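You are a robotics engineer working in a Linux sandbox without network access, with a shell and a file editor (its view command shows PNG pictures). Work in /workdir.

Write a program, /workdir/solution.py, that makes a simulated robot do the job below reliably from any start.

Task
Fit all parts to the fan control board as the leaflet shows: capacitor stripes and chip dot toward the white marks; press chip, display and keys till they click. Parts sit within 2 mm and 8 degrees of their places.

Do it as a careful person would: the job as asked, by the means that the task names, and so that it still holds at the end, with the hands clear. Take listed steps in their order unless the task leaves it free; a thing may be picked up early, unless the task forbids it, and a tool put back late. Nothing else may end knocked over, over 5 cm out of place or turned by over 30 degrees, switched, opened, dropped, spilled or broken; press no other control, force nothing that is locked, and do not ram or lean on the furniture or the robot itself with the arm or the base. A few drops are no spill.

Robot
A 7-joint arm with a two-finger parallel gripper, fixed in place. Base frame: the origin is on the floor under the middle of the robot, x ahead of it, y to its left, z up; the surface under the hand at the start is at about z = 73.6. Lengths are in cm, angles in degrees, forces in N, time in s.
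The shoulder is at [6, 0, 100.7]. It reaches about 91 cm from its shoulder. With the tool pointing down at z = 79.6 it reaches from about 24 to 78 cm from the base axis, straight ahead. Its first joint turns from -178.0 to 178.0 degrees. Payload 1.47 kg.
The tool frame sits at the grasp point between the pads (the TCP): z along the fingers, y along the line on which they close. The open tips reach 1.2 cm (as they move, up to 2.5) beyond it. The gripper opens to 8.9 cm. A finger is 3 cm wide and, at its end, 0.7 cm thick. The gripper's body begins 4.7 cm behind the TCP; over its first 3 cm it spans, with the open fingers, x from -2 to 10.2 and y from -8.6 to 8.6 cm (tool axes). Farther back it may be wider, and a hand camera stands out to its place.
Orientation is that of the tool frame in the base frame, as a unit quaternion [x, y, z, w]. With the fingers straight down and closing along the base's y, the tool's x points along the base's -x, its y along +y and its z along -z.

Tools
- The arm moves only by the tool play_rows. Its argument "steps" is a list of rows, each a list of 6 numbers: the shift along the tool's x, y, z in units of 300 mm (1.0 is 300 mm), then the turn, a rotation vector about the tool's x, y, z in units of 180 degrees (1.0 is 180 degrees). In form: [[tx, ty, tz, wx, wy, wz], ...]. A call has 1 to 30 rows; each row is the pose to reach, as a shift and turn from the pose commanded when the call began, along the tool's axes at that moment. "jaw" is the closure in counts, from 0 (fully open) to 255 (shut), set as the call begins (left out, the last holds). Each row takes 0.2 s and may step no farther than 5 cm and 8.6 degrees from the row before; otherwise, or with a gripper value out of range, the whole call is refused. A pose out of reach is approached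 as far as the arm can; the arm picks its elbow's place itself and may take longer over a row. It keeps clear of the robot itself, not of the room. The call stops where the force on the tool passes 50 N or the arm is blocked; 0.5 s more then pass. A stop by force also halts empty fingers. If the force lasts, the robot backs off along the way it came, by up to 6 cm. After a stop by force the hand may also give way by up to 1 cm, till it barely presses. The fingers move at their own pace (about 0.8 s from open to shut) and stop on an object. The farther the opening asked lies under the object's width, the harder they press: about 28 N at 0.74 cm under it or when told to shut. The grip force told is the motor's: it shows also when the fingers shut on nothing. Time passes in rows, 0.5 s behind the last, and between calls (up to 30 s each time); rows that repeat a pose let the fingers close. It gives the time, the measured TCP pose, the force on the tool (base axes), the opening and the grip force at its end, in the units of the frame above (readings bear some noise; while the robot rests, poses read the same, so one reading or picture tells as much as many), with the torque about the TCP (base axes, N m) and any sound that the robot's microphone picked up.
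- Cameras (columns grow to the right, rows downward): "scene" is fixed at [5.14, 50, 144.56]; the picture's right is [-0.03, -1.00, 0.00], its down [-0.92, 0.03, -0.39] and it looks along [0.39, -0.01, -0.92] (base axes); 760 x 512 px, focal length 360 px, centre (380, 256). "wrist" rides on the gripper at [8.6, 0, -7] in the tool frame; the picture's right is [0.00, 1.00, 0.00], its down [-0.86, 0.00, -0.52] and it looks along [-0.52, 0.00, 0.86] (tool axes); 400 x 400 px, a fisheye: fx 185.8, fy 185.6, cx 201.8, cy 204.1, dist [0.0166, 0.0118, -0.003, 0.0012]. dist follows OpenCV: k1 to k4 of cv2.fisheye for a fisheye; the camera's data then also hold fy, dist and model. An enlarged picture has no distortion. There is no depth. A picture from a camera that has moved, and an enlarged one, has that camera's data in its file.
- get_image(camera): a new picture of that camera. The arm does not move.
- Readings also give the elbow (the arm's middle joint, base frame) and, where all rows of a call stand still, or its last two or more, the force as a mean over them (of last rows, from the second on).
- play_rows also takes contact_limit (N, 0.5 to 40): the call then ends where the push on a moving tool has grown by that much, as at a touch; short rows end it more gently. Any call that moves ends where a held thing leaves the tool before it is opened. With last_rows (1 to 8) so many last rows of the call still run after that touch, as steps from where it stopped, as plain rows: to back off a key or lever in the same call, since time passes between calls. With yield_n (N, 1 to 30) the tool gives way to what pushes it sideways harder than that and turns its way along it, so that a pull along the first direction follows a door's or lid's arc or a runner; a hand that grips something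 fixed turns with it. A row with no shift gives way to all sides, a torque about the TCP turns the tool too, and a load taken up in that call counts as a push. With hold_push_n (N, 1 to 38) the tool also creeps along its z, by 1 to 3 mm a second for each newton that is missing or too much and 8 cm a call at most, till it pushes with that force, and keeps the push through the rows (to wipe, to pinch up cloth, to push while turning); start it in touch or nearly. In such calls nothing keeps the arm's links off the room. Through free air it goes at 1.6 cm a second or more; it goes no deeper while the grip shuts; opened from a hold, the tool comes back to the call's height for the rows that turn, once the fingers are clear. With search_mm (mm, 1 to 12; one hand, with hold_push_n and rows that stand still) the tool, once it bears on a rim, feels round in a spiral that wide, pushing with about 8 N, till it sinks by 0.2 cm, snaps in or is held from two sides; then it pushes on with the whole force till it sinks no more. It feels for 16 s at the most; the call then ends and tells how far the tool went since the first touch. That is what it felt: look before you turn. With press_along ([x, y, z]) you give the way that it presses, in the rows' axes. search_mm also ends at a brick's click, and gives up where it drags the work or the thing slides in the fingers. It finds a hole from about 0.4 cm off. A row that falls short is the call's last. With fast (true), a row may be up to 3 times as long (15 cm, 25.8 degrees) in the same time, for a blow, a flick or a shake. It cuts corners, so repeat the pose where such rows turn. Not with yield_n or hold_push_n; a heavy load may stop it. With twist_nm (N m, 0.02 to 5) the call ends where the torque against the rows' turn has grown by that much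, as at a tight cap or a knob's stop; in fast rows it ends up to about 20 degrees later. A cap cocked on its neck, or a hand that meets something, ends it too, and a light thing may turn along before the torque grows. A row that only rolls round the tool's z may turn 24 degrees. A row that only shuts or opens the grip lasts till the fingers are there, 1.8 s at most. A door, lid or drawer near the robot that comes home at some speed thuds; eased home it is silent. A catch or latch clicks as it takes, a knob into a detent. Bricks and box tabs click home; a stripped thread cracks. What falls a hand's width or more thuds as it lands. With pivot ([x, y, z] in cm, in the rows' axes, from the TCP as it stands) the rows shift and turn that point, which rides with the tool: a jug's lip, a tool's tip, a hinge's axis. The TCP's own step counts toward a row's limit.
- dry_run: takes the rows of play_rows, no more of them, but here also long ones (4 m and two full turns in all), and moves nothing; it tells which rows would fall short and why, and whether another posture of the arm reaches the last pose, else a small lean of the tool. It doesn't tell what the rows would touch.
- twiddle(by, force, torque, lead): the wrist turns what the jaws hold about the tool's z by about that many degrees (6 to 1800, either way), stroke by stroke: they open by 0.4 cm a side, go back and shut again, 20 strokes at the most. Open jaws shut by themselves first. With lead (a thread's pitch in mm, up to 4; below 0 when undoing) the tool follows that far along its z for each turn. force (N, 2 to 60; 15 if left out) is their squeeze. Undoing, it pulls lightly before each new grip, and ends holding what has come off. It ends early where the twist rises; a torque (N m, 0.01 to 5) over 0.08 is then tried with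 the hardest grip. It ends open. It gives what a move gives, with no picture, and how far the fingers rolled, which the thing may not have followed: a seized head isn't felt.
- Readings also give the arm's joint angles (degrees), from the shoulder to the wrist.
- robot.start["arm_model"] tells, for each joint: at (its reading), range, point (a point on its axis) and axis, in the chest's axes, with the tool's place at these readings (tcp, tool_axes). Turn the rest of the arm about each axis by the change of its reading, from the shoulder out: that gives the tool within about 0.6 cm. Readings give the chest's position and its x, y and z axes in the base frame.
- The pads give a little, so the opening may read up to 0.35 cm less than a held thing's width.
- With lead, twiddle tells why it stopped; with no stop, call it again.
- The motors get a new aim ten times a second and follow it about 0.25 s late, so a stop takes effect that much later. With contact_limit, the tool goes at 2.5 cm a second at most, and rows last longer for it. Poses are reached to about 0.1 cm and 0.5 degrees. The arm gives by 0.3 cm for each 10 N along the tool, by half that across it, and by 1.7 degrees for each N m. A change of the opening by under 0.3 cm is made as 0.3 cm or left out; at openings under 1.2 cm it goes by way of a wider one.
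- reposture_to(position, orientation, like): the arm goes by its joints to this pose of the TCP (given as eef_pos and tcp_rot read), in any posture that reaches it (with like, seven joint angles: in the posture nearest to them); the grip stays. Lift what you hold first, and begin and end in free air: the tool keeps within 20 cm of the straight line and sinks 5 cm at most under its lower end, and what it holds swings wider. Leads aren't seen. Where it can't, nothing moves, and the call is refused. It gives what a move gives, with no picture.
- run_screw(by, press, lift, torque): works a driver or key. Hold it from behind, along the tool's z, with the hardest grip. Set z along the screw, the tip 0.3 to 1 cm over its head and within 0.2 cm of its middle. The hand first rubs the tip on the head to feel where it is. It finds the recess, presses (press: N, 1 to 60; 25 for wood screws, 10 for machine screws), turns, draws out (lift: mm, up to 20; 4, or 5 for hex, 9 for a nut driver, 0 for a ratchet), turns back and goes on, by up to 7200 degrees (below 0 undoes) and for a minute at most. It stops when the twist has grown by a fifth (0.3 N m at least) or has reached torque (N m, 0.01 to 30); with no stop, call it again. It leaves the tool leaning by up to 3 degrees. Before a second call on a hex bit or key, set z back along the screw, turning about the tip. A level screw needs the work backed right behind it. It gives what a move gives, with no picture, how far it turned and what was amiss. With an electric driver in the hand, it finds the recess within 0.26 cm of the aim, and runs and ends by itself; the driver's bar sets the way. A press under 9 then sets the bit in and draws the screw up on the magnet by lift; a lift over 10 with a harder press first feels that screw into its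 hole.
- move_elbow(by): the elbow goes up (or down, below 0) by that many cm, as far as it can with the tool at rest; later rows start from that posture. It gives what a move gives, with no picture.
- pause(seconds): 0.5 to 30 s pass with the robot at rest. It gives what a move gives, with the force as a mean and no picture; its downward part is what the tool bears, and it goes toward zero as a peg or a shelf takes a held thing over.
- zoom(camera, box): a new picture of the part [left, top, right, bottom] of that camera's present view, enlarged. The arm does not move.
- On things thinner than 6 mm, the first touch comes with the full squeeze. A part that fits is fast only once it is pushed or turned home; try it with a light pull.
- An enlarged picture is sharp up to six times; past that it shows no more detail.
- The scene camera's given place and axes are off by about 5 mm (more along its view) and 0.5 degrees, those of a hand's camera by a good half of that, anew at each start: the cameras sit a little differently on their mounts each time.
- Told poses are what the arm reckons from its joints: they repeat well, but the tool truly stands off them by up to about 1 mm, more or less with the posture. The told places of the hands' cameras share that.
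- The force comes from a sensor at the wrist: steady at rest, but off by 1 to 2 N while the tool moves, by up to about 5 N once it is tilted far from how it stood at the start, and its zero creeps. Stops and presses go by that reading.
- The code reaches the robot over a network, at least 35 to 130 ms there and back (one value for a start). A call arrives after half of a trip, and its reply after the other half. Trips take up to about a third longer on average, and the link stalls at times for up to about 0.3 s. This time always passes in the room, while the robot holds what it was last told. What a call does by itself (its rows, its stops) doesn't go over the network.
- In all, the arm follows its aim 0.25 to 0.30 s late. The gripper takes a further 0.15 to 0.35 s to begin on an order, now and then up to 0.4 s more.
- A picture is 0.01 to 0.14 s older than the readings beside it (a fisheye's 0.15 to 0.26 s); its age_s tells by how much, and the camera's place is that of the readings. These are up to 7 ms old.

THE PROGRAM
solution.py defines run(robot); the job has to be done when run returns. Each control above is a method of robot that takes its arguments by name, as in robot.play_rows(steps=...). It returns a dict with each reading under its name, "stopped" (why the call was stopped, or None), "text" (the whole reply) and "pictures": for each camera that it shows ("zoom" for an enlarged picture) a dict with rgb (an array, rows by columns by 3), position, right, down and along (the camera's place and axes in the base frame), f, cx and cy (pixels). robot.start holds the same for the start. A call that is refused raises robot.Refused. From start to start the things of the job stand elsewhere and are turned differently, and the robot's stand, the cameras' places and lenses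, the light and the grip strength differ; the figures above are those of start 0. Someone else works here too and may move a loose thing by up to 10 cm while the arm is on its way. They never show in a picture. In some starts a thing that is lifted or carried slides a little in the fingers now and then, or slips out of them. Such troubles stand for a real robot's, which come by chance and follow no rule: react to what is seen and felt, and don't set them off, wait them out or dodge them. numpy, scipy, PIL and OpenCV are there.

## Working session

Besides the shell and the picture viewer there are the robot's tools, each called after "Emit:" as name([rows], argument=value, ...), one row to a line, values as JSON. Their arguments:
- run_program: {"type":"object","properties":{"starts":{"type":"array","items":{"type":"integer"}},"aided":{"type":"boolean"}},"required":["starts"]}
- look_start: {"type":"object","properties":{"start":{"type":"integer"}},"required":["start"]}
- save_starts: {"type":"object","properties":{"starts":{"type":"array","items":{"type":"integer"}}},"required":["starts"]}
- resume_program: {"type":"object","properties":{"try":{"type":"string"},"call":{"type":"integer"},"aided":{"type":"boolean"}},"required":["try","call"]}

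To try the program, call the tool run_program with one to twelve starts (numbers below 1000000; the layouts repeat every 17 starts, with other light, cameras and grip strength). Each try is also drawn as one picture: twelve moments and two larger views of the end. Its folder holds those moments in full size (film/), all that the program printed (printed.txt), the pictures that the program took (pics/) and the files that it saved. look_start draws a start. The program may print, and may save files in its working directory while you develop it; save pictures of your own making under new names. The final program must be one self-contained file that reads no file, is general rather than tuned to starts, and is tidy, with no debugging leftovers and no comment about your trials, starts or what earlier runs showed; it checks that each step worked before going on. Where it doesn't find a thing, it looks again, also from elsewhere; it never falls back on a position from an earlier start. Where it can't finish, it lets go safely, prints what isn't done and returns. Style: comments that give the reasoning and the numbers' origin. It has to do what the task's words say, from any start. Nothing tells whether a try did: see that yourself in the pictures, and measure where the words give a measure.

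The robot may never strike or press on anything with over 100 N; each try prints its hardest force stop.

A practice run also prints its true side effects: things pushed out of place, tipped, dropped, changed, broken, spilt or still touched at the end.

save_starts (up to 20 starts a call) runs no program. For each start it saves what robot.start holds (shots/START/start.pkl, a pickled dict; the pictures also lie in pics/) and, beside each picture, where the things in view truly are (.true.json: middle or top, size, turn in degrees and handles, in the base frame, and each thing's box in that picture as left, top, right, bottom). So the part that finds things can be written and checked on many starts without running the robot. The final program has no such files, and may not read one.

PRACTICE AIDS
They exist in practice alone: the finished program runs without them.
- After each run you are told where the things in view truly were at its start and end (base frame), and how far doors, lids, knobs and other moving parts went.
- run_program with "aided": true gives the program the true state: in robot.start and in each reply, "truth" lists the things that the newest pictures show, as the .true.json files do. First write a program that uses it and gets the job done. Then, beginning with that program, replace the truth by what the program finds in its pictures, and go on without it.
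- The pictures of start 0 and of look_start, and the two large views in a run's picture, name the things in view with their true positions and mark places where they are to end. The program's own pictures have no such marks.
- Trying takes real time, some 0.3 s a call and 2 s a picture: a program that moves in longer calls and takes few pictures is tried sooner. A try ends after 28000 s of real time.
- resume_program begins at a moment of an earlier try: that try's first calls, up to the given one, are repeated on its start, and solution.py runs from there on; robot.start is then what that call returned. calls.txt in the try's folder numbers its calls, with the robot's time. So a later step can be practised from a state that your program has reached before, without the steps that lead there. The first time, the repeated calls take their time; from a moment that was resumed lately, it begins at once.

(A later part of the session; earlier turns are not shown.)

```bash
cd /workdir && cat src/20_models.py src/25_hand.py
```

```text
# ---------------------------------------------------------------------------
# Shapes. All sizes were measured in calibrated close-up pictures. A part's frame
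# lies in the middle of the face that it sits on, z up, pins below; x runs along the
# board (toward the white marks) when the part is fitted.
# ---------------------------------------------------------------------------

PIN_LENGTH, PIN_RADIUS = 0.48, 0.045
EDGE_PITCH = 0.13


class Shape:
    """Boxes and drums with marks on them, and the edges that these show a camera."""

    def __init__(self, name, solids, pins=(), discs=(), lines=(), stripe=0, label=None,
                 period=180, pitch=EDGE_PITCH, hull=None):
        """pins: x, y. discs: x, radius (on top). lines: pairs of points.
        stripe: half angle of a stripe on the +x side. label: print on the top.
        period: the turn about z after which the part fits again (0: any turn).
        hull: the solids that fingers meet, where simpler than those seen.
        """
        self.name, self.solids, self.pitch = name, solids, pitch
        self.stripe, self.label, self.period = stripe, label, period
        self.pins = [drum(2 * PIN_RADIUS, -PIN_LENGTH, 0, None, x, y) for x, y in pins]
        self.round = solids[0].round
        self.half = np.max([np.abs(s.centre[:2]) + s.half[:2] for s in solids], 0)
        self.height = max(s.centre[2] + s.half[2] for s in solids)
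        self.foot = min(s.centre[2] - s.half[2] for s in solids + self.pins)
        self.middle = UP * self.height / 2
        self.radius = np.hypot(self.half[0] if self.round else norm(self.half),
                               self.height / 2 - self.foot)
        self.hull = hull or solids
        self.bodies = Bodies([(pose(), solids)])
        edges = [self.real_edges(s) for s in solids]
        for x, radius in discs:
            out = ring(spaced(180, np.degrees(pitch / radius)))
            edges.append((out * radius + [x, 0, self.height], np.cross(UP, out)))
        edges += [self.line(a, b) for a, b in lines]
        self.points, self.tangents = (np.vstack(e) for e in zip(*edges))

    def line(self, a, b, pitch=None):
        a, b = np.array(a, float), np.array(b, float)
        steps = spaced(norm(b - a) / 2, pitch or self.pitch)[:, None]
        return (a + b) / 2 + steps * unit(b - a), np.ones_like(steps) * unit(b - a)

    def real_edges(self, solid):
        """Points and tangents on a solid's edges, save those buried or flush in its like."""
        rows = []
        if solid.round:
            out = ring(spaced(180, np.degrees(self.pitch / solid.half[0])))
            rows = [((n + side * UP) * solid.half, n, side * UP) for n in out for side in (-1, 1)]
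        else:
            for k, s, t in product(range(3), (-1, 1), (-1, 1)):
                along, n, m = np.roll(np.eye(3), -k, 0) * [[1], [s], [t]]
                rows += [((n + m) * solid.half + along * d, n, m)
                         for d in spaced(solid.half[k], self.pitch)]
        points, n, m = (np.array(column) for column in zip(*rows))
        points = points + solid.centre
        colours = np.array([str(s.colour) for s in self.solids])
        around = []
        for s, t in ((1, 1), (1, -1), (-1, 1)):
            d = self.bodies.distances(points + 0.01 * (s * n + t * m))
            around.append(np.where(d.min(0) < 0, colours[d.argmin(0)], ""))
        filled = (np.array(around) != "").sum(0)
        flush = (filled == 1) & (np.array(around) == str(solid.colour)).any(0)
        keep = (filled < 3) & ~flush
        return points[keep], np.cross(n, m)[keep]

    def limbs(self, solid, eye, pitch=None, short=0.0):
        """The two lines along which a drum's side turns away from the eye."""
        toward = (eye - solid.centre)[:2]
        off = np.degrees(np.arccos(min(1.0, solid.half[0] / (norm(toward) + 1e-9))))
        sides = solid.centre + ring(heading(toward) + np.array([-off, off])) * solid.half[0]
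        return [self.line(p - UP * (solid.half[2] - short), p + UP * solid.half[2], pitch)
                for p in sides]

    def marks(self, eye):
        """The edges that tell a round part's roll: its pins and its stripe."""
        edges = [e for pin in self.pins for e in self.limbs(pin, eye, 0.07, short=0.1)]
        if self.stripe:
            for p in ring(np.array([-self.stripe, self.stripe])) * self.half[0]:
                top = p + UP * self.height
                edges.append(self.line(top - 0.28 * p, top, 0.05))
                if angle_between(p, (eye - p) * [1, 1, 0]) < 70:
                    edges.append(self.line(p + 0.3 * UP, top - 0.1 * UP))
        return edges

    def edges(self, X, eye, marks_only=False):
        """Points and tangents (base frame) of the edges that the part shows at pose X."""
        eye = apply(inv(X), eye)
        edges = self.marks(eye)
        if not marks_only:
            edges.append((self.points, self.tangents))
            edges += [e for s in self.solids if s.round for e in self.limbs(s, eye)]
        points, tangents = (np.vstack(e) for e in zip(*edges))
        seen = ~self.bodies.hide(eye, points, -0.012)
        return apply(X, points[seen]), tangents[seen] @ X[:3, :3].T

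    @cached_property
    def skin(self):
        """Points spread over the faces, and the name of the colour at each."""
        points, colours = [], []
        for s in self.solids:
            if s.colour:
                found = surface(s, 2.6 * self.pitch, rim=False)
                points.append(found)
                colours += [s.colour] * len(found)
        points, colours = np.vstack(points), np.array(colours)
        plain = np.ones(len(points), bool)
        if self.stripe:
            plain = (np.abs(heading(points.T)) > self.stripe + 10) & (points[:, 2] < self.height)
        return points[plain], colours[plain]


def surface(solid, pitch, rim=True):
    """Points over a solid's faces; with rim, its edges and corners are among them."""
    def steps(half):
        if rim:
            return np.linspace(-half, half, int(np.ceil(2 * half / pitch)) + 1)
        return spaced(half, pitch)

    x, y, z = solid.half
    ends = grid(steps(x), steps(y), (-z, z))
    if solid.round:
        around = ring(spaced(180, np.degrees(pitch / x))) * x
        faces = [ends[norm(ends[:, :2], axis=1) < 0.85 * x]] + [around + UP * h for h in steps(z)]
    else:
        faces = [ends, grid((-x, x), steps(y), steps(z)), grid(steps(x), (-y, y), steps(z))]
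    return np.unique(np.vstack(faces).round(4), axis=0) + solid.centre


def pair(spacing):
    return [(-spacing / 2, 0), (spacing / 2, 0)]


# ---------------------------------------------------------------------------
# The robot's own body
# ---------------------------------------------------------------------------

# From the robot's arm model, with all joints at zero.
SHOULDER = np.array([6.0, 0.0, 100.7])
UPPER_ARM, FOREARM, WRIST = np.array([[5.25, 0, 29.3], [-7.75, 0, 34.25], [-7.6, 0, 24.65]])
LOWEST, HIGHEST = np.array([[-175, -116, -175, -3, -175, -95, -175],
                            [175, 118, 175, 181, 175, 178, 175]])
# The wrist camera in the tool frame, as its pictures tell it.
MOUNT = pose([8.61, -0.02, -7.02], rot([0, -31.13, 0]) @ rot(UP * 90))
FULL_WIDTH = 8.87
FINGER_WIDTH, FINGER_END = 3.0, 0.7
PAD_SETBACK = 0.1  # the rubber ends this far short of the tip


def tip_reach(width):
    """How far the tips stand past the TCP; measured by touching the table."""
    return np.interp(width, [0, 1.2, 2.4, 3.4, 4.4, FULL_WIDTH], [2.44, 2.52, 2.54, 2.5, 2.41, 1.2])


def hand_solids(width):
    """Finger ends, the rest of the gripper and the camera; measured in side views."""
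    tip = tip_reach(width)
    knuckle = np.interp(width, [0, 3, FULL_WIDTH], [5.8, 6.4, 8.6]) - width / 2

    def both(thickness, low, high, length=FINGER_WIDTH):
        return [box(length, thickness, low, high, y=s * (width + thickness) / 2) for s in (-1, 1)]

    ends = both(FINGER_END, tip - 1.7, tip) + both(1.15, tip - 3.6, tip - 1.7)
    gripper = (both(2.4, tip - 5.2, tip - 3.6) + both(3.6, tip - 7, tip - 5.2)
               + both(knuckle, -9, tip - 7, 3.6)
               + [box(4, 9.6, -8, -4.7), box(7.4, 9.6, -15, -8), box(3, 3.3, -12.7, -8.7, x=-4)])
    camera = [box(2.6, 2.6, -9.4, -6.4, x=9.1), box(6, 1.6, -14, -8.6, x=6.5)]
    return ends, gripper, camera


@lru_cache(maxsize=None)
def hand_points(width):
    """Points over the finger ends and over all else, finely enough to catch a part's corner."""
    ends, gripper, camera = hand_solids(width)
    return (np.vstack([surface(s, p) for s, p in zip(ends, (0.35, 0.35, 0.6, 0.6))]),
            np.vstack([surface(s, 1.5) for s in gripper + camera]))


def forward(joints):
    """The tool's pose, and centres and radii of balls that enclose the arm's links."""
    q = joints
    upper = turns(2, q[0]) @ turns(1, q[1]) @ turns(2, q[2])
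    fore = upper @ turns(1, q[3])
    last = fore @ turns(2, q[4]) @ turns(1, q[5])
    elbow = SHOULDER + upper @ UPPER_ARM
    wrist = elbow + fore @ FOREARM
    tool = pose(wrist + last @ WRIST, last @ turns(2, q[6] + 180))
    balls = np.vstack([elbow, wrist - np.outer([0, 7, 14, 21, 28], fore[:, 2]),
                       apply(tool, np.outer([-17, -21, -25], UP))])
    return tool, balls, np.array([7, 6.5, 5.5, 5.5, 5.5, 5.5, 5.5, 4.8, 4.8])


def postures(tool, rolls):
    """The arm's postures for a tool pose, two for each angle of the last joint, and their strain.

    The last joint's angle places the wrist, its distance from the shoulder gives the
    elbow's angle, and the other joints follow in closed form.
    """
    def pitch(v):
        return np.degrees(np.arctan2(v[..., 0], v[..., 2]))

    q7 = np.repeat(rolls, 2)
    last = tool[:3, :3] @ turns(2, -q7 - 180)
    back = (SHOULDER - tool[:3, 3]) @ last + WRIST
    a, b = norm(UPPER_ARM), norm(FOREARM)
    bend = np.degrees(np.arccos(np.clip(((back ** 2).sum(1) - a * a - b * b) / (2 * a * b), -1, 1)))
    q4 = bend + pitch(UPPER_ARM) - pitch(FOREARM)
    plain = -FOREARM - UPPER_ARM @ turns(1, q4)
    sine = -back[:, 1] / plain[:, 0]
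    q5 = np.degrees(np.arcsin(np.clip(sine, -1, 1)))
    q5[1::2] = 180 - q5[1::2]
    plain[:, 0] *= np.cos(np.radians(q5))
    q6 = pitch(plain) - pitch(back)
    upper = last @ turns(1, -q6) @ turns(2, -q5) @ turns(1, -q4)
    sign = -np.sign(upper[:, 2, 0])
    q = wrap(np.c_[heading(upper[:, :, 2].T * sign), sign * angle_between(upper[:, :, 2], UP),
                   heading([-upper[:, 2, 0] * sign, upper[:, 2, 1] * sign]), q4, q5, q6, q7])
    room = np.minimum(q - LOWEST, HIGHEST - q).min(1)
    # Least strain: the elbow straight above, the wrist not flipped, no joint near its stop.
    strain = (2 * np.abs(upper[:, 2, 1]) + np.abs(q[:, 2]) / 200 + (q[:, 4] / 170) ** 4
              + np.exp(-room / 8) + np.exp(-bend / 12))
    able = (np.abs(sine) < 1) & (bend > 12) & (room > 3) & (upper[:, 2, 2] > -0.2)
    return q, np.where(able & (np.abs(upper[:, 2, 1]) < 0.6), strain, np.inf)


def best_posture(tool, fine=False):
    q, strain = postures(tool, np.arange(-171.0, 172, 2))
    if fine:
        q, strain = postures(tool, q[strain.argmin(), 6] + np.linspace(-2, 2, 81))
    return q[strain.argmin()], strain.min()


def body_gap(bodies, tool, width, joints):
    """The least distance of the gripper (less its finger ends), camera and arm from the bodies."""
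    _, balls, radii = forward(joints)
    return min(bodies.distance(apply(tool, hand_points(round(width, 1))[1])).min(),
               (bodies.distance(balls, 10.0) - radii).min() + 0.5)


def finger_gap(bodies, tool, width):
    return bodies.distance(apply(tool, hand_points(round(width, 1))[0])).min()
```

```bash
cd /workdir && cat src/30_view.py src/40_fit.py
```

```text
# ---------------------------------------------------------------------------
# Pictures
# ---------------------------------------------------------------------------

def camera_pose(picture):
    u, _, v = np.linalg.svd(np.array([picture[k] for k in ("right", "down", "along")]).T)
    return pose(picture["position"], u @ v)


def to_pixels(lens, p):
    """Camera-frame points to array indices (the told centres count from the corner)."""
    if lens.get("model") == "fisheye":
        radius = np.hypot(p[..., 0], p[..., 1]) + 1e-9
        angle = np.arctan2(radius, p[..., 2])
        gain = angle * np.polyval([*lens["dist"][::-1], 1], angle ** 2) / radius
    else:
        gain = 1 / np.maximum(p[..., 2], 1e-3)
    return (p[..., :2] * gain[..., None] * [lens["f"], lens.get("fy", lens["f"])]
            + [lens["cx"] - 0.5, lens["cy"] - 0.5])


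def sample(image, pixels):
    """Bilinear samples at a two-dimensional array of pixel places."""
    return cv2.remap(image, pixels.astype(np.float32), None, cv2.INTER_LINEAR,
                     borderMode=cv2.BORDER_REPLICATE)


def blur(image, sigma):
    return cv2.GaussianBlur(image, (0, 0), sigma)


def tones(rgb):
    """Log brightness, log red/green and log blue/green: shade changes only the first."""
    r, g, b = np.moveaxis(np.log(np.asarray(rgb, np.float32) + 12), -1, 0)
    return np.stack([(r + g + b) / 3, r - g, b - g], -1)


class View:
    """A white-balanced picture, its camera, and the hand that blocks part of it."""

    # Brightness and two colour differences; the latter weigh more, as shadows lack them.
    OPPONENT = np.array([[0.33, 0.34, 0.33], [1.0, -1.0, 0.0], [-0.4, -0.4, 0.8]], np.float32)

    def __init__(self, rgb, lens, camera, hand, valid=None):
        self.rgb, self.lens, self.hand = rgb, lens, hand
        self.valid = np.ones(rgb.shape[:2], bool) if valid is None else valid
        self.set_camera(camera)

    def set_camera(self, camera):
        self.camera, self.eye, self.inverse = camera, camera[:3, 3], inv(camera)

    def project(self, points):
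        return to_pixels(self.lens, apply(self.inverse, points))

    def on_plane(self, pixels, height):
        """Where the rays of an undistorted picture meet a level plane."""
        flat = (np.asarray(pixels) + 0.5 - [self.lens["cx"], self.lens["cy"]]) / self.lens["f"]
        rays = flat @ self.camera[:3, :2].T + self.camera[:3, 2]
        return self.eye + rays * (height - self.eye[2]) / rays[..., 2:]

    def scale(self, point):
        """Pixels per cm at a point."""
        return self.lens["f"] / max(apply(self.inverse, point)[2], 1.0)

    def shows(self, points, others=None):
        """Which points lie in the picture, clear of the hand and of other bodies."""
        rows, columns = self.valid.shape
        u, v = np.round(np.clip(self.project(points), -1, 9999)).astype(int).T
        seen = (u > 1) & (v > 1) & (u < columns - 2) & (v < rows - 2)
        seen[seen] = self.valid[v[seen], u[seen]]
        for bodies, grow in ((self.hand, 0.0), (others, -0.04)):
            if bodies is not None and bodies.count and seen.any():
                seen[seen] = ~bodies.hide(self.eye, points[seen], grow)
        return seen

    def from_above(self, centre, half, scale):
        """The same picture as if the camera had looked straight down.

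        A square of the level plane through the centre fills it at the given pixels
        per cm, so a thing that slides on that plane only shifts in the picture.
        """
        n = 2 * round(half * scale) + 1
        offset = (self.eye - centre) * scale
        lens = {"f": offset[2], "cx": n / 2 + offset[0], "cy": n / 2 - offset[1]}
        flat = View(np.zeros((n, n, 3)), lens, pose(self.eye, rot([180, 0, 0])), None)
        points = flat.on_plane(grid(range(n), range(n))[:, ::-1], centre[2])
        shrink = self.lens["f"] / norm(self.eye - centre) / scale
        source = blur(self.rgb, 0.4 * shrink) if shrink > 1.3 else self.rgb
        flat.rgb = sample(source, self.project(points).reshape(n, n, 2))
        coarse = points.reshape(n, n, 3)[1::3, 1::3]
        seen = self.shows(coarse.reshape(-1, 3)).reshape(coarse.shape[:2]).astype(np.uint8)
        flat.valid = cv2.erode(cv2.resize(seen, (n, n)), np.ones((5, 5))) > 0
        return flat

    @cached_property
    def slopes(self):
        """Entries xx, xy and yy of the colour gradient's outer product."""
        image = blur(self.rgb @ self.OPPONENT.T, 0.8)
        dx, dy = (cv2.Scharr(image, cv2.CV_32F, *way, scale=1 / 32) for way in ((1, 0), (0, 1)))
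        return np.stack([(dx * dx).sum(2), (dx * dy).sum(2), (dy * dy).sum(2)], -1)

    @cached_property
    def grain(self):
        """The gradient that noise and plain texture give."""
        strength = np.sqrt(self.slopes[..., 0] + self.slopes[..., 2])[self.valid]
        return max(np.percentile(strength, 40), 0.4) if strength.size else 1.0

    def slope_across(self, pixels, normals):
        """Gradient along each row's normal, less what belongs to edges that run otherwise."""
        xx, xy, yy = np.moveaxis(sample(self.slopes, pixels), -1, 0)
        nx, ny = normals.T[:, :, None]
        across = np.maximum(xx * nx * nx + 2 * xy * nx * ny + yy * ny * ny, 0)
        return np.sqrt(across) * (across / (xx + yy + 1e-6)) ** 2


# ---------------------------------------------------------------------------
# Fitting shapes to pictures
# ---------------------------------------------------------------------------

def trace_edges(view, points, tangents, reach):
    """Look across each expected edge for a real one, mostly within reach (cm).

    Gives the normals in the picture, the offsets along them in pixels, and how
    clear each edge is (0 to 1).
    """
    pixels = view.project(points)
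    normals = unit(view.project(points + 0.01 * tangents) - pixels) @ [[0, 1], [-1, 0]]
    sigma = max(reach * view.scale(points[0]), 1.0)
    steps = np.arange(-np.ceil(2.5 * sigma), np.ceil(2.5 * sigma) + 1)
    slope = view.slope_across(pixels[:, None] + steps[:, None] * normals[:, None], normals)
    clear = slope ** 2 / (slope ** 2 + (2.5 * view.grain) ** 2)
    peak = (slope[:, 1:-1] >= slope[:, :-2]) & (slope[:, 1:-1] > slope[:, 2:])
    best = (peak * (clear * np.exp(-0.5 * (steps / sigma) ** 2))[:, 1:-1]).argmax(1)
    rows = np.arange(len(points))
    a, b, c = (slope[rows, best + k] for k in range(3))
    offsets = steps[best + 1] + np.clip((c - a) / (2 * (2 * b - a - c) + 1e-6), -0.5, 0.5)
    return normals, offsets, clear[rows, best + 1] * peak[rows, best], sigma


def seen_edges(shape, X, views, others, marks_only=False):
    for view in views:
        points, tangents = shape.edges(X, view.eye, marks_only)
        seen = view.shows(points, others)
        if seen.sum() > 2:
            yield view, points[seen], tangents[seen]


def edge_support(shape, X, views, others=None, marks_only=False):
    """For each edge point that should be visible: how well the pictures bear it out."""
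    found = [np.zeros(0)]
    for view, points, tangents in seen_edges(shape, X, views, others, marks_only):
        _, offsets, clear, sigma = trace_edges(view, points, tangents, 0.27 * shape.pitch)
        found.append(clear * np.exp(-0.5 * (offsets / sigma) ** 2))
    return np.concatenate(found)


def refine(shape, X, views, slack, axes=np.eye(3), others=None, reach=0.1):
    """Pull a pose onto the edges in the pictures.

    slack: how far the pose may plausibly be off, as three shifts and three turns
    about the given axes. A round part may also roll freely about its own axis.
    """
    slack = np.r_[slack[:3], np.radians(slack[3:]), 0.2 if shape.round and shape.period else 1e-6]
    total = np.zeros(7)
    for reach in np.geomspace(reach, 0.2 * shape.pitch, 7):
        middle = apply(X, shape.middle)
        rows = []
        for view, points, tangents in seen_edges(shape, X, views, others):
            normals, offsets, clear, sigma = trace_edges(view, points, tangents, reach)
            moved = view.project(points + 0.01 * np.eye(3)[:, None]) - view.project(points)
            push = (moved * normals).sum(2).T / 0.01
            lever = np.cross(points - middle, push)
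            rows.append(np.c_[np.c_[push @ axes, lever @ axes, lever @ X[:3, 2], offsets] / sigma,
                              clear])
        if not rows:
            break
        rows = np.vstack(rows)
        slopes, offsets, clear = rows[:, :7], rows[:, 7], rows[:, 8]
        step = np.zeros(7)
        for _ in range(4):
            weighted = slopes.T * clear / (1 + 2 * (offsets - slopes @ step) ** 2)
            step = np.linalg.solve(weighted @ slopes + np.diag(slack ** -2.0),
                                   weighted @ offsets - total / slack ** 2)
        total += step
        X = (pose(middle + axes @ step[:3], rot(np.degrees(axes @ step[3:6]))) @ pose(-middle)
             @ X @ spin(np.degrees(step[6])))
    return X
```

```bash
cd /workdir && cat dev/common.py dev/cal0.py dev/dims.py dev/lg dev/mont.py
```

```text
import sys,glob,pickle,time,os,json
sys.path.insert(0,'/workdir/dev')
from mont import mont
import numpy as np, cv2
from collections import namedtuple
from functools import cached_property, lru_cache
from itertools import product
from scipy import ndimage
from scipy.optimize import least_squares
from scipy.spatial.transform import Rotation
np.set_printoptions(precision=3,suppress=True,linewidth=160)
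for _f in sorted(glob.glob('/workdir/src/*.py')): exec(compile(open(_f).read(),_f,'exec'))
def load(f): return pickle.load(open(f,'rb'))
from common import *
MOUNT=pose([8.61,-0.017,-7.02],np.array([[0,1,0],unit(np.array([-.856,0,-.517])),unit(np.array([-.517,0,.856]))]).T)
H=[(-1.58,-3.6),(-.82,-3.6)]+[(x+a,b) for x in(-10.3,-6.8,-3.3) for a,b in((-.65,0),(.65,.5),(.65,-.5))]+[(-.075,-.2),(3.425,-.2),(6.85,0),(9.95,0)]+[(-10.3+k*.762,3.6) for k in(-1,0,1)]+[(c+s*d/2,3.6) for c,d in((-6.3,2.25),(-2.7,.75),(5.8,1.8),(10.2,2.75)) for s in(-1,1)]+[(.3,2.7),(2.3,2.7),(.8,4.5),(1.8,4.5)]
H=np.c_[H,np.zeros(len(H))]
def mk(p,X=np.eye(4)): return View(p['rgb'].astype(np.float32),p,camera_pose(p)@X,None)
def holes(v,B):
    s=40; f=v.from_above(B[:3,3],14,s); g=np.ascontiguousarray(f.rgb[...,1])
    y,x=np.mgrid[-11:12,-11:12]/s; r=np.hypot(x,y); t=cv2.GaussianBlur(np.where(r<.12,0,np.where(r<.19,1,.45)).astype(np.float32),(0,0),1.2)
    m=cv2.matchTemplate(g,t,cv2.TM_CCOEFF_NORMED); out=[]
    for i,j in zip(*np.nonzero((m==ndimage.maximum_filter(m,9))&(m>.7)&f.valid[11:-11,11:-11])):
        if not(0<i<m.shape[0]-1 and 0<j<m.shape[1]-1): continue
        dx=(m[i,j+1]-m[i,j-1])/(2*(2*m[i,j]-m[i,j+1]-m[i,j-1])); dy=(m[i+1,j]-m[i-1,j])/(2*(2*m[i,j]-m[i+1,j]-m[i-1,j]))
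        out.append(f.on_plane([j+11+dx,i+11+dy],B[2,3]))
    return np.array(out).reshape(-1,3)
if __name__=='__main__':
  for name,runs in (('9',['005_start9']),('9b',['006_start9']),('14',['005_start14'])):
    ps=[load(f) for run in runs for f in sorted(glob.glob(f'/workdir/runs/{run}/*_board.pkl')) if 'cooler' not in f]
    b=ps[0]['truth'][0]; B0=pose(np.array(b['centre'])+[0,0,1.25],rot([0,0,b['yaw']]))
    ps=[p for k,p in enumerate(ps) if k%4]; obs=[]
    for p in ps:
        v=mk(p); h=holes(v,B0)
        if len(h)<4: continue
        d=(h[:,None]-apply(B0,H)).reshape(-1,3); d=d[norm(d,axis=1)<1]
        sh=max(d,key=lambda e:(norm(d-e,axis=1)<.15).sum()); e=norm(h[:,None]-sh-apply(B0,H),axis=2); ok=e.min(1)<.2
        obs.append((p,v.project(h[ok]),e.argmin(1)[ok]))
    def un(x): return pose(x[:3],rot(x[3:6])),B0@pose(x[6:9],rot(x[9:12]))
    def res(x):
        X,B=un(x); return np.concatenate([(to_pixels(p,apply(inv(camera_pose(p)@X)@B,H[i]))-u).ravel() for p,u,i in obs])
    r=least_squares(res,np.zeros(12),loss='soft_l1',f_scale=.5); print(r.x,np.std(r.fun)); X,B=un(r.x)
    pickle.dump((X,B),open(f'cal{name}.pk','wb'))
    E=[[] for h in H]
    for p,u,i in obs:
        d=apply(inv(B),mk(p,X).on_plane(u,B[2,3]))-H[i]; d-=np.median(d,0)
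        for k,e in zip(i,d): E[k].append(e[:2])
    print([(H[k,:2],np.mean(e,0)) for k,e in enumerate(E) if norm(np.mean(e,0))>.008])
    for p,u,i in obs:
        d=apply(inv(B),mk(p,X).on_plane(u,B[2,3]))-H[i]
        if name=='9': print(p['q'],np.median(d,0)[:2],d.std(0)[:2], (inv(p['T'])@camera_pose(p)@inv(MOUNT))[:3,3])
from cal0 import *
def coarse(shape,views,centre,floor,rests,keep=4,window=1.0):
    S=14; flats=[v.from_above(centre,window+shape.radius*1.5+.5,S) for v in views]; maps=[]
    for f in flats:
        n=f.valid.shape[0]; px=grid(range(n),range(n))[:,::-1].reshape(n,n,2); m=[]
        for a in ring(np.arange(8)*22.5):
            s=f.slope_across(px,np.tile(a[:2],(n,1))); m.append(blur((s**2/(s**2+(4*f.grain)**2)).astype(np.float32),.7))
        w=round(window*S); maps.append(np.lib.stride_tricks.sliding_window_view(np.array(m),(2*w+1,2*w+1),(1,2)))
    out=[]
    for R,z in rests:
        for yaw in range(0,360,8):
            Q=rot(UP*yaw)@R; X=pose(np.r_[(centre-Q@shape.middle)[:2],floor+z],Q); tot=0;cnt=0
            for f,m in zip(flats,maps):
                P,T=shape.edges(X,f.eye); u=f.project(P); d=f.project(P+.01*T)-u
                k=np.round((heading(d.T)+90)/22.5).astype(int)%8; u=np.clip(np.round(u).astype(int)-w,0,m.shape[1]-1)
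                tot=tot+m[k,u[:,1],u[:,0]].sum(0); cnt+=len(k)
            i,j=np.unravel_index(tot.argmax(),tot.shape); out.append((tot.max()/cnt,pose([(j-w)/S,(w-i)/S,0])@X))
    out.sort(key=lambda o:-o[0]); return out[:keep]
def draw(v,shape,X,others=None,k=1,im=None):
    if im is None: im=cv2.resize(np.clip(v.rgb,0,255).astype(np.uint8),None,fx=k,fy=k,interpolation=cv2.INTER_CUBIC)
    P,T=shape.edges(X,v.eye); P=P[v.shows(P,others)]
    for u in v.project(P): cv2.circle(im,tuple(np.round(((u+.5)*k-.5)*16).astype(int).tolist()),10,(0,255,255),-1,cv2.LINE_AA,4)
    return im
def fins(L,W,Ht,t,web): return [box(t,W,0,Ht,'a',x=k*(L-t)/6) for k in range(-3,4)]+[box(L,web,0,Ht,'a')]
D={
'blue_relay':(lambda L,W,h:Shape('r',[box(L,W,0,h,'b')]),[1.9,1.55,1.55]),
'terminal_strip':(lambda L,W,h,h2,t,d,h3:Shape('t',[box(L,W,0,h,'g')]+[box(t,W,h,h2,'g',x=k*(L-t)/3) for k in(-1.5,-.5,.5,1.5)]+[drum(d,h,h3,None,x=k*.762) for k in(-1,0,1)]),[2.4,1.2,1.0,1.5,.1,.5,1.2]),
'small_purple_capacitor':(lambda d,h,r,s:Shape('p',[drum(d,0,h,'p')],discs=[(0,r)],stripe=s*50,period=360),[1.25,2,.43,.64]),
'tall_brown_capacitor':(lambda d,h,r,s:Shape('p',[drum(d,0,h,'p')],pins=pair(.75),discs=[(0,r)],stripe=s*50,period=360),[1.6,2.6,.56,.64]),
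'yellow_filter_capacitor':(lambda L,W,h:Shape('r',[box(L,W,0,h,'b')],pins=pair(2.25)),[2.6,1.1,1.9]),
'grey_motor_capacitor':(lambda L,W,h:Shape('r',[box(L,W,0,h,'b')],pins=pair(2.75)),[3.2,1.4,2.4]),
'finned_board_cooler':(lambda *a:Shape('r',fins(*a),pins=pair(1.8)),[2.3,1.6,2.5,.1,.2]),
'copper_choke':(lambda d,h,f,g,c:Shape('c',[drum(d,0,f,'k'),drum(c,f,h-g,'c'),drum(d,h-g,h,'k')],pins=pair(.75)),[1.5,1.9,.28,.28,1.42]),
'round_buzzer':(lambda d,h,r:Shape('p',[drum(d,0,h,'p')],pins=pair(.76),discs=[(0,r)]),[1.7,1.2,.15]),
'small_transformer':(lambda a,b,c,L,W,h,l,w,lo,hi:Shape('t',[box(a,b,0,c,'k'),box(L,W,c,h,'g'),box(l,w,lo,hi,'y')]),[2.7,2.6,.4,3.2,1.2,2.8,2.1,2.5,.6,2.3]),
'long_chip':(lambda L,W,h,l,w,h2,x,r:Shape('t',[box(L,W,0,h,'k'),box(l,w,0,h2,None)],discs=[(x,r)]),[3.7,1.35,.5,3.5,1.6,.25,-1.5,.22]),
'display':(lambda L,W,h:Shape('r',[box(L,W,0,h,'b')]),[2.5,1.9,.8]),
'white_key':(lambda d,h:Shape('p',[drum(d,0,h,'p')],period=0),[1.2,1.1]),
'red_key':(lambda d,h:Shape('p',[drum(d,0,h,'p')],period=0),[1.4,1.1]),
}
EX={'display':[41,30.1,75],'white_key':[39.8,-27.3,75],'red_key':[32,-20.3,73.6]}
def groups(name):
    for run,cal in (('005_start9','9'),('005_start14','14'),('006_start9','9')):
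        X,B=load(f'/workdir/dev/cal{cal}.pk'); fs=sorted(glob.glob(f'/workdir/runs/{run}/*_{name}.pkl')); tz=B[2,3]-3.28
        for g in range(0,len(fs),3):
            ps=[load(f) for f in fs[g:g+3]]
            if name in EX: t=dict(centre=EX[name],tilt=0)
            else: t=min((t for t in ps[0]['truth'] if t['name']==name.replace('_',' ')),key=lambda t:norm(t['centre'][:2]-ps[0]['T'][:2,3]))
            yield [mk(p,X) for p in ps],t,tz
if __name__=='__main__':
  ims=[]; store={}
  for name in sys.argv[1:] or D:
    make,x=D[name]; x=np.array(x,float); sh=make(*x); G=[]
    for vs,t,tz in groups(name):
        c=np.array(t['centre'],float); fl=tz
        if t['tilt']==0 and name not in('small_transformer','red_key'): fl=tz+1.4
        if t['tilt']==0: rests=[(np.eye(3),.48 if 'transf' in name else 0)]
        elif t['tilt']==31: rests=[(rot([31,0,0]),.44)]
        else: rests=[(rot([90,0,0])@rot(UP*r),sh.half[1]) for r in (range(0,360,30) if sh.round else [0])]
        oth=Bodies([(pose([c[0],c[1],fl]),[box(20,20,-2,0)])])
        sl=[1,1,.03,.5,.5,20] if t['tilt'] in(0,90) else [1,1,.1,5,5,20]
        Xs=[refine(sh,X,vs,sl,others=oth) for s,X in coarse(sh,vs,c,fl,rests)]
        G.append([vs,max(Xs,key=lambda X:edge_support(sh,X,vs,oth).mean()),oth,sl,fl])
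    def ev(x,upd=False):
        sh=make(*x); s=[]
        for g in G:
            if upd:
                g[1]=refine(sh,g[1],g[0],g[3],others=g[2],reach=.06)
                g[5:]=[[refine(sh,g[1],[v],[.02,.02,.005,.1,.1,.2],others=g[2],reach=.04) for v in g[0]]]
            s+=[edge_support(sh,X,[v],g[2]).mean() for v,X in zip(g[0],g[5])]
        return np.mean(s)
    s0=ev(x,True)
    for step in (.1,.05,.05,.03,.03,.02,.02,.01,.01):
        best=ev(x,True)
        for k in range(len(x)):
            tr=[(ev(x+np.eye(len(x))[k]*d),d) for d in(-2*step,-step,step,2*step) if abs(x[k]+d)>.04]; s,d=max(tr)
            if s>best: best=s; x[k]+=d
    sh=make(*x); print(name,x,round(s0,2),round(ev(x,True),2),'z',[round(float(g[1][2,3]-g[4]),2) for g in G],'yaw',[round(float(heading(g[1][:3,0])),1) for g in G]); store[name]=[(g[1],g[5],g[4]) for g in G]
    for k in (0,1):
        v=G[0][0][k]; im=draw(v,sh,G[0][5][k],G[0][2]); u=np.clip(v.project(apply(G[0][1],sh.middle)).astype(int),140,260); ims.append(im[u[1]-140:u[1]+140,u[0]-140:u[0]+140])
  mont(ims,'/workdir/v/a.png',7 if len(ims)>12 else 4)
  if len(store)>10: pickle.dump(store,open('poses.pk','wb'))
#!/bin/bash
grep -v STOP $1/log.txt | sed "s/'//g; s/mean force: [^]]*\], //; s/eef_pos: [^]]*\], //; s/wrist_force/F/; s/grip_force/g/" | cut -c1-${2:-190}
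import sys,glob,pickle,cv2,numpy as np
def mont(ims,out,cols=3,w=None,labels=None):
    if w: ims=[cv2.resize(i,(w,int(i.shape[0]*w/i.shape[1])),interpolation=cv2.INTER_AREA if w<i.shape[1] else cv2.INTER_CUBIC) for i in ims]
    H=max(i.shape[0] for i in ims); W=max(i.shape[1] for i in ims)
    rows=(len(ims)+cols-1)//cols
    M=np.zeros((rows*H,cols*W,3),np.uint8)
    for k,i in enumerate(ims):
        i=i.copy()
        if labels:
            cv2.putText(i,labels[k],(3,14),0,0.45,(0,0,0),3); cv2.putText(i,labels[k],(3,14),0,0.45,(255,255,0),1)
        M[k//cols*H:k//cols*H+i.shape[0],k%cols*W:k%cols*W+i.shape[1]]=i
    cv2.imwrite(out,M[:,:,::-1])
if __name__=='__main__':
    cols=int(sys.argv[1]); w=int(sys.argv[2]); fs=sys.argv[3:]
    ims=[pickle.load(open(f,'rb'))['rgb'] if f.endswith('pkl') else cv2.imread(f)[:,:,::-1] for f in fs]
    mont(ims,'/workdir/v/a.png',cols,w,[f.split('/')[-1][:-4] for f in fs])
```

```bash
cd /workdir && cat dev/base1.py dev/base2.py dev/t8.py; ls runs runs/012_start0 shots/0 shots/0/pics; cat shots/0/pics/*scene*.true.json | head -60
```

```text
import numpy as np, time, pickle, cv2
from scipy.spatial.transform import Rotation as Rot
def rot(v): return cv2.Rodrigues(np.radians(np.array(v,float)))[0]
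def rotvec(R): return Rot.from_matrix(R).as_rotvec(degrees=True)
def pose(p=(0,0,0),R=np.eye(3)):
    T=np.eye(4); T[:3,:3]=R; T[:3,3]=p; return T
inv=np.linalg.inv
def app(T,P): return np.asarray(P,float)@T[:3,:3].T+T[:3,3]
SH=np.array([6,0,100.7]); DOWN=np.diag([1.,-1,-1])
def to_polar(T):
    d=T[:3,3]-SH; a=np.degrees(np.arctan2(d[1],d[0]))
    R=rot([0,0,-a])@T[:3,:3]@DOWN
    z=R[:,2]; ax=np.array([-z[1],z[0],0]); n=np.linalg.norm(ax)
    sw=ax/max(n,1e-9)*np.degrees(np.arctan2(n,z[2]))
    Q=rot(-sw)@R
    return np.array([a,np.hypot(d[0],d[1]),T[2,3],sw[0],sw[1],np.degrees(np.arctan2(Q[1,0],Q[0,0]))])
def from_polar(c):
    A=rot([0,0,c[0]])
    return pose(A@[c[1],0,0]+[SH[0],SH[1],c[2]],A@rot([c[3],c[4],0])@rot([0,0,c[5]])@DOWN)
class Arm:
    def __init__(s,robot):
        s.r=robot; s.take(robot.start); s.n=0
        s.scene=robot.start.get('pictures',{}).get('scene')
        a=np.arctan2(.5168,.8561)
        s.mount=pose([8.6,0,-7.03],np.array([[0,1,0],[-np.cos(a),0,-np.sin(a)],[-np.sin(a),0,np.cos(a)]]).T)
    def take(s,r):
        s.last=r; s.T=pose(r['eef_pos'],Rot.from_quat(r['tcp_rot']).as_matrix()); return r
    def play(s,Ts,**kw):
        base=s.T
        for k in range(0,len(Ts),30):
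            rows=[]
            for T in Ts[k:k+30]:
                D=inv(base)@T; rows.append([float(x) for x in np.r_[D[:3,3]/30,rotvec(D[:3,:3])/180]])
            r=s.take(s.r.play_rows(steps=rows,**kw)); base=T
            if r['stopped']: print('STOP',r['stopped']); break
        return r
    def line(s,T,step=4.,turn=8.,hold=0,**kw):
        d=T[:3,3]-s.T[:3,3]; w=rotvec(s.T[:3,:3].T@T[:3,:3])
        n=int(max(1,np.ceil(np.linalg.norm(d)/step),np.ceil(np.linalg.norm(w)/turn)))
        return s.play([pose(s.T[:3,3]+d*k/n,s.T[:3,:3]@rot(w*k/n)) for k in range(1,n+1)]+[T]*hold,**kw)
    def shift(s,d,**kw): return s.line(pose(d)@s.T,**kw)
    def go(s,*Ts,hold=0,**kw):
        out=[]; c0=to_polar(s.T)
        for T in Ts:
            c1=to_polar(T)
            P=[from_polar(c0+(c1-c0)*k/8) for k in range(9)]
            n=max(max(np.linalg.norm(a[:3,3]-b[:3,3])/7,np.linalg.norm(rotvec(a[:3,:3].T@b[:3,:3]))/17) for a,b in zip(P,P[1:]))
            n=int(np.ceil(n*8+1e-6))
            out+=[from_polar(c0+(c1-c0)*k/n) for k in range(1,n+1)]; c0=c1
        r=s.play(out+[out[-1]]*hold,fast=True,**kw)
        e=np.linalg.norm(s.T[:3,3]-T[:3,3])
        if e>0.5: print('short',e,r['text'])
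        return r
    def save(s,r,key,name):
        pic=dict(r['pictures'][key]); pic['T']=s.T; pic['width']=s.last['width']; pic['q']=s.last['joint angles']; pic['truth']=r.get('truth')
        pickle.dump(pic,open(f'{s.n:03d}_{name}.pkl','wb')); s.n+=1; return pic
    def zoom(s,box,name='z',camera='wrist'):
        return s.save(s.r.zoom(camera=camera,box=[int(np.clip(round(b),0,m)) for b,m in zip(box,[400]*4 if camera=="wrist" else [760,512]*2)]),'zoom',name)
    def wide(s,name='w'): return s.save(s.r.get_image(camera='wrist'),'wrist',name)
    def pix(s,P):
        v=app(inv(s.T@s.mount),P)
        r=np.hypot(v[0],v[1]); th=np.arctan2(r,v[2]); k=[0.0166,0.0118,-0.003,0.0012]; th=th*(1+k[0]*th**2+k[1]*th**4+k[2]*th**6+k[3]*th**8)
        return np.array([201.8+185.8*th*v[0]/r,204.1+185.6*th*v[1]/r])
    def zoom_at(s,P,times,name='z'):
        u=s.pix(P); h=200/times
        return s.zoom([u[0]-h,u[1]-h,u[0]+h,u[1]+h],name)
    def scene_at(s,P,times=6,name='s'):
        if s.scene is None: s.scene=s.r.get_image(camera='scene')['pictures']['scene']
        w=s.scene; v=np.array([w['right'],w['down'],w['along']])@(np.array(P)-w['position'])
        u=np.array([w['cx'],w['cy']])+w['f']*v[:2]/v[2]
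        return s.zoom([u[0]-380/times,u[1]-256/times,u[0]+380/times,u[1]+256/times],name,'scene')
def over(P,twist,back=0,sw=(0,0),x=0):
    c=to_polar(pose(P,DOWN)); c[3:]=[sw[0],sw[1],twist]
    return from_polar(c)@pose([-x,0,-back])
import builtins
def print(*a):
    with open('log.txt','a') as f: builtins.print(*a,file=f)
def brief(r): return {k:v for k,v in r.items() if k not in('text','truth','pictures','chest axes','chest position','elbow','joint angles',"joints allow a turn about the tool's z of",'tcp_rot')}
def tip(w): return float(np.interp(w,[0,1.2,2.4,3.4,4.4,8.87],[2.44,2.52,2.54,2.5,2.41,1.2]))
def jaw(w): return int(np.clip(round(255*(1-w/8.87)),0,255))
def Z(a): return rot([0,0,a])
B=pose([40.62,5.9,76.3],Z(-9.55))
def grip(ang,tipz,w,lean=0,x=0): return pose([0,0,tipz],Z(ang)@DOWN@rot([0,lean,0]))@pose([-x,0,-tip(w)])
def up(T,h): return pose([0,0,h])@T
def tr(pic,name,near):
    t=[t for t in pic['truth'] or [] if name in t['name']]
    if t: t=min(t,key=lambda t:np.linalg.norm(t['centre']-near)); print('  truth',t['name'],t['centre'],t['yaw'],t['tilt'],'board',np.round(app(inv(B),t['centre']),2))
def snd(r): return {k:v for k,v in brief(r).items() if k not in('stopped','clock','moment') and not k.startswith('stopped in')}
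def best(X,Y,ang,tipz,w):
    return min((grip(ang+k,tipz,w) for k in(0,180)),key=lambda G:max(abs(to_polar(X@G)[5]),abs(to_polar(Y@G)[5])))
def pick(a,X,G,w,name,under=.3):
    a.go(up(X@G,9),jaw=jaw(w+1)); a.line(up(X@G,2)); a.line(X@G,step=.6,hold=2)
    r=a.shift([0,0,0],jaw=jaw(w-under)); print('grip',snd(r)); r=a.shift([0,0,1],step=.25); print('lift',snd(r)); a.shift([0,0,8],hold=2)
    tr(a.zoom_at(app(a.T,[0,0,2.3]),5,name),name,a.T[:3,3])
import os
def run(robot):
    t0=time.time(); a=Arm(robot); print(time.time(),os.getpid(),os.cpu_count(),robot.start['joint angles'])
    pickle.dump({k:v for k,v in robot.start.items()},open('start.pk','wb'))
    c=to_polar(a.T); print(c)
    T=from_polar([c[0],40,112,0,-25,0])
    try:
        r=a.take(robot.reposture_to(position=T[:3,3].tolist(),orientation=Rot.from_matrix(T[:3,:3]).as_quat().tolist(),like=[c[0],-25,0,120,0,60,0])); print(r['text'])
    except robot.Refused as e: print('refused',e); a.go(T)
    for az in (-40,-10,20,50,80,110)[::1 if c[0]<35 else -1]:
        r=a.go(from_polar([az,42,108,0,-35,0]),hold=2); print(az,r['joint angles'],r['clock'],time.time()-t0)
        a.zoom([50,0,350,300],'wide')
        for x in (100,195):
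            for y in (60,155): a.zoom([x,y,x+105,y+105],'tile')
    print(time.time())
runs:
002_start0
003_start3
005_start14
005_start9
006_start9
007_start9
008_start9
009_start9
010_start9
011_start9
012_start0
012_start1
012_start10
012_start11
012_start12
012_start2
012_start3
012_start4
012_start5
012_start6
012_start7
012_start8

runs/012_start0:
000_wide.pkl
001_tile.pkl
002_tile.pkl
003_tile.pkl
004_tile.pkl
005_wide.pkl
006_tile.pkl
007_tile.pkl
008_tile.pkl
009_tile.pkl
010_wide.pkl
011_tile.pkl
012_tile.pkl
013_tile.pkl
014_tile.pkl
015_wide.pkl
016_tile.pkl
017_tile.pkl
018_tile.pkl
019_tile.pkl
020_wide.pkl
021_tile.pkl
022_tile.pkl
023_tile.pkl
024_tile.pkl
025_wide.pkl
026_tile.pkl
027_tile.pkl
028_tile.pkl
029_tile.pkl
calls.txt
film
film.png
log.txt
pics
printed.txt
solution.py
start.pk

shots/0:
pics
start.pkl

shots/0/pics:
000_scene.json
000_scene.png
000_scene.true.json
000_wrist.json
000_wrist.png
000_wrist.true.json
{"time_s": 0.0, "things": [{"name": "fan control board", "centre": [32.2, 42.2, 75.6], "size": [28.4, 13.2, 4.0], "yaw": -42.0, "tilt": 0, "foot_top_z": [73.6, 77.6], "box": [345, 200, 479, 340]}, {"name": "round buzzer", "centre": [31.4, 75.0, 74.3], "size": [1.7, 1.7, 1.7], "yaw": 57.0, "tilt": 31, "foot_top_z": [73.2, 75.5], "box": [249, 271, 259, 280]}, {"name": "terminal strip", "centre": [9.1, 63.4, 75.5], "size": [2.4, 1.2, 2.0], "yaw": -47.0, "tilt": 0, "foot_top_z": [74.5, 76.5], "box": [297, 380, 312, 395]}, {"name": "blue relay", "centre": [13.1, 67.2, 75.5], "size": [1.9, 1.6, 2.0], "yaw": -47.0, "tilt": 0, "foot_top_z": [74.5, 76.6], "box": [278, 358, 293, 372]}, {"name": "blue relay", "centre": [16.7, 63.3, 75.5], "size": [1.9, 1.6, 2.0], "yaw": -47.0, "tilt": 0, "foot_top_z": [74.5, 76.6], "box": [300, 338, 315, 351]},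 {"name": "blue relay", "centre": [20.3, 59.4, 75.5], "size": [1.9, 1.6, 2.0], "yaw": -47.0, "tilt": 0, "foot_top_z": [74.5, 76.6], "box": [322, 318, 335, 331]}, {"name": "small purple capacitor", "centre": [52.7, 25.2, 75.8], "size": [1.3, 1.3, 2.5], "yaw": 133.0, "tilt": 0, "foot_top_z": [74.5, 77.0], "box": [479, 173, 487, 182]}, {"name": "small purple capacitor", "centre": [56.3, 21.3, 75.8], "size": [1.3, 1.3, 2.5], "yaw": -47.0, "tilt": 0, "foot_top_z": [74.5, 77.0], "box": [494, 159, 501, 169]}, {"name": "tall brown capacitor", "centre": [65.1, 29.2, 74.4], "size": [1.6, 1.6, 3.1], "yaw": -155.0, "tilt": 90, "foot_top_z": [73.5, 75.3], "box": [451, 134, 465, 144]}, {"name": "tall brown capacitor", "centre": [49.0, 29.0, 76.1], "size": [1.6, 1.6, 3.1], "yaw": 133.0, "tilt": 0, "foot_top_z": [74.5, 77.6], "box": [464, 185, 474, 197]}, {"name": "yellow filter capacitor", "centre": [7.1, 48.4, 74.2], "size": [2.6, 1.1, 2.4], "yaw": 148.0, "tilt": 90, "foot_top_z": [73.6, 74.7], "box": [380, 387, 398, 407]}, {"name": "copper choke", "centre": [25.2, 76.8, 74.3], "size": [1.5, 1.5, 2.4], "yaw": -120.0, "tilt": 90, "foot_top_z": [73.5, 75.2], "box": [238, 298, 250, 310]}, {"name": "finned board cooler", "centre": [25.1, 28.9, 74.4], "size": [2.3, 1.6, 3.0], "yaw": 30.0, "tilt": 90, "foot_top_z": [73.6, 75.2], "box": [472, 289, 491, 307]}, {"name": "grey motor capacitor", "centre": [35.4, 54.3, 74.3], "size": [3.2, 1.4, 2.9], "yaw": 142.0, "tilt": 90, "foot_top_z": [73.6, 75.0], "box": [346, 245, 365, 265]}, {"name": "small transformer", "centre": [7.9, 74.4, 75.3], "size": [3.2, 2.6, 3.3], "yaw": -84.0, "tilt": 0, "foot_top_z": [73.6, 76.9], "box": [231, 389, 254, 407]}, {"name": "long chip", "centre": [16.4, 55.7, 75.1], "size": [3.7, 1.6, 0.9], "yaw": -47.0, "tilt": 0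, "foot_top_z": [74.6, 75.5], "box": [338, 335, 358, 355]}]}
```

View /workdir/start0/pics/000_scene.png

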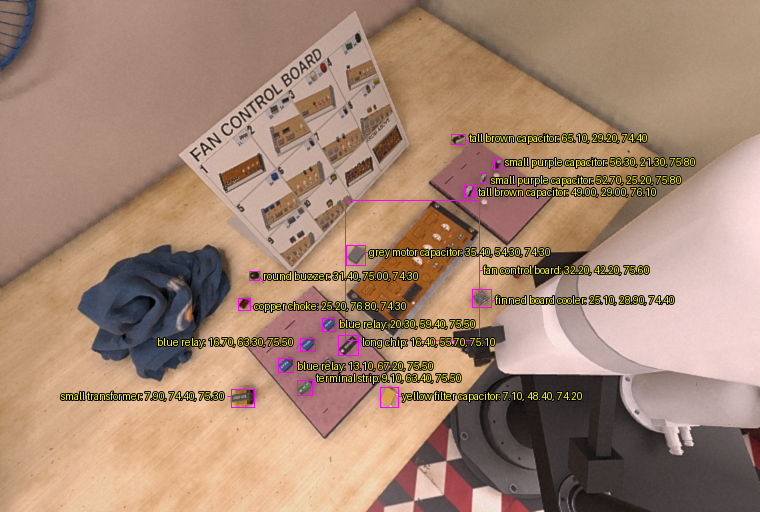

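```bash
cd /workdir && python3 dev/mont.py 4 400 runs/012_start0/010_wide.pkl runs/012_start0/015_wide.pkl runs/012_start0/016_tile.pkl runs/012_start0/017_tile.pkl runs/012_start7/010_wide.pkl runs/012_start7/012_tile.pkl runs/012_start4/010_wide.pkl runs/012_start4/012_tile.pkl; python3 dev/mont.py 4 400 runs/012_start0/010_wide.pkl runs/012_start0/015_wide.pkl runs/012_start0/016_tile.pkl runs/012_start0/017_tile.pkl runs/012_start7/010_wide.pkl runs/012_start7/012_tile.pkl runs/012_start4/010_wide.pkl runs/012_start4/012_tile.pkl
```

```text
(no output)
```

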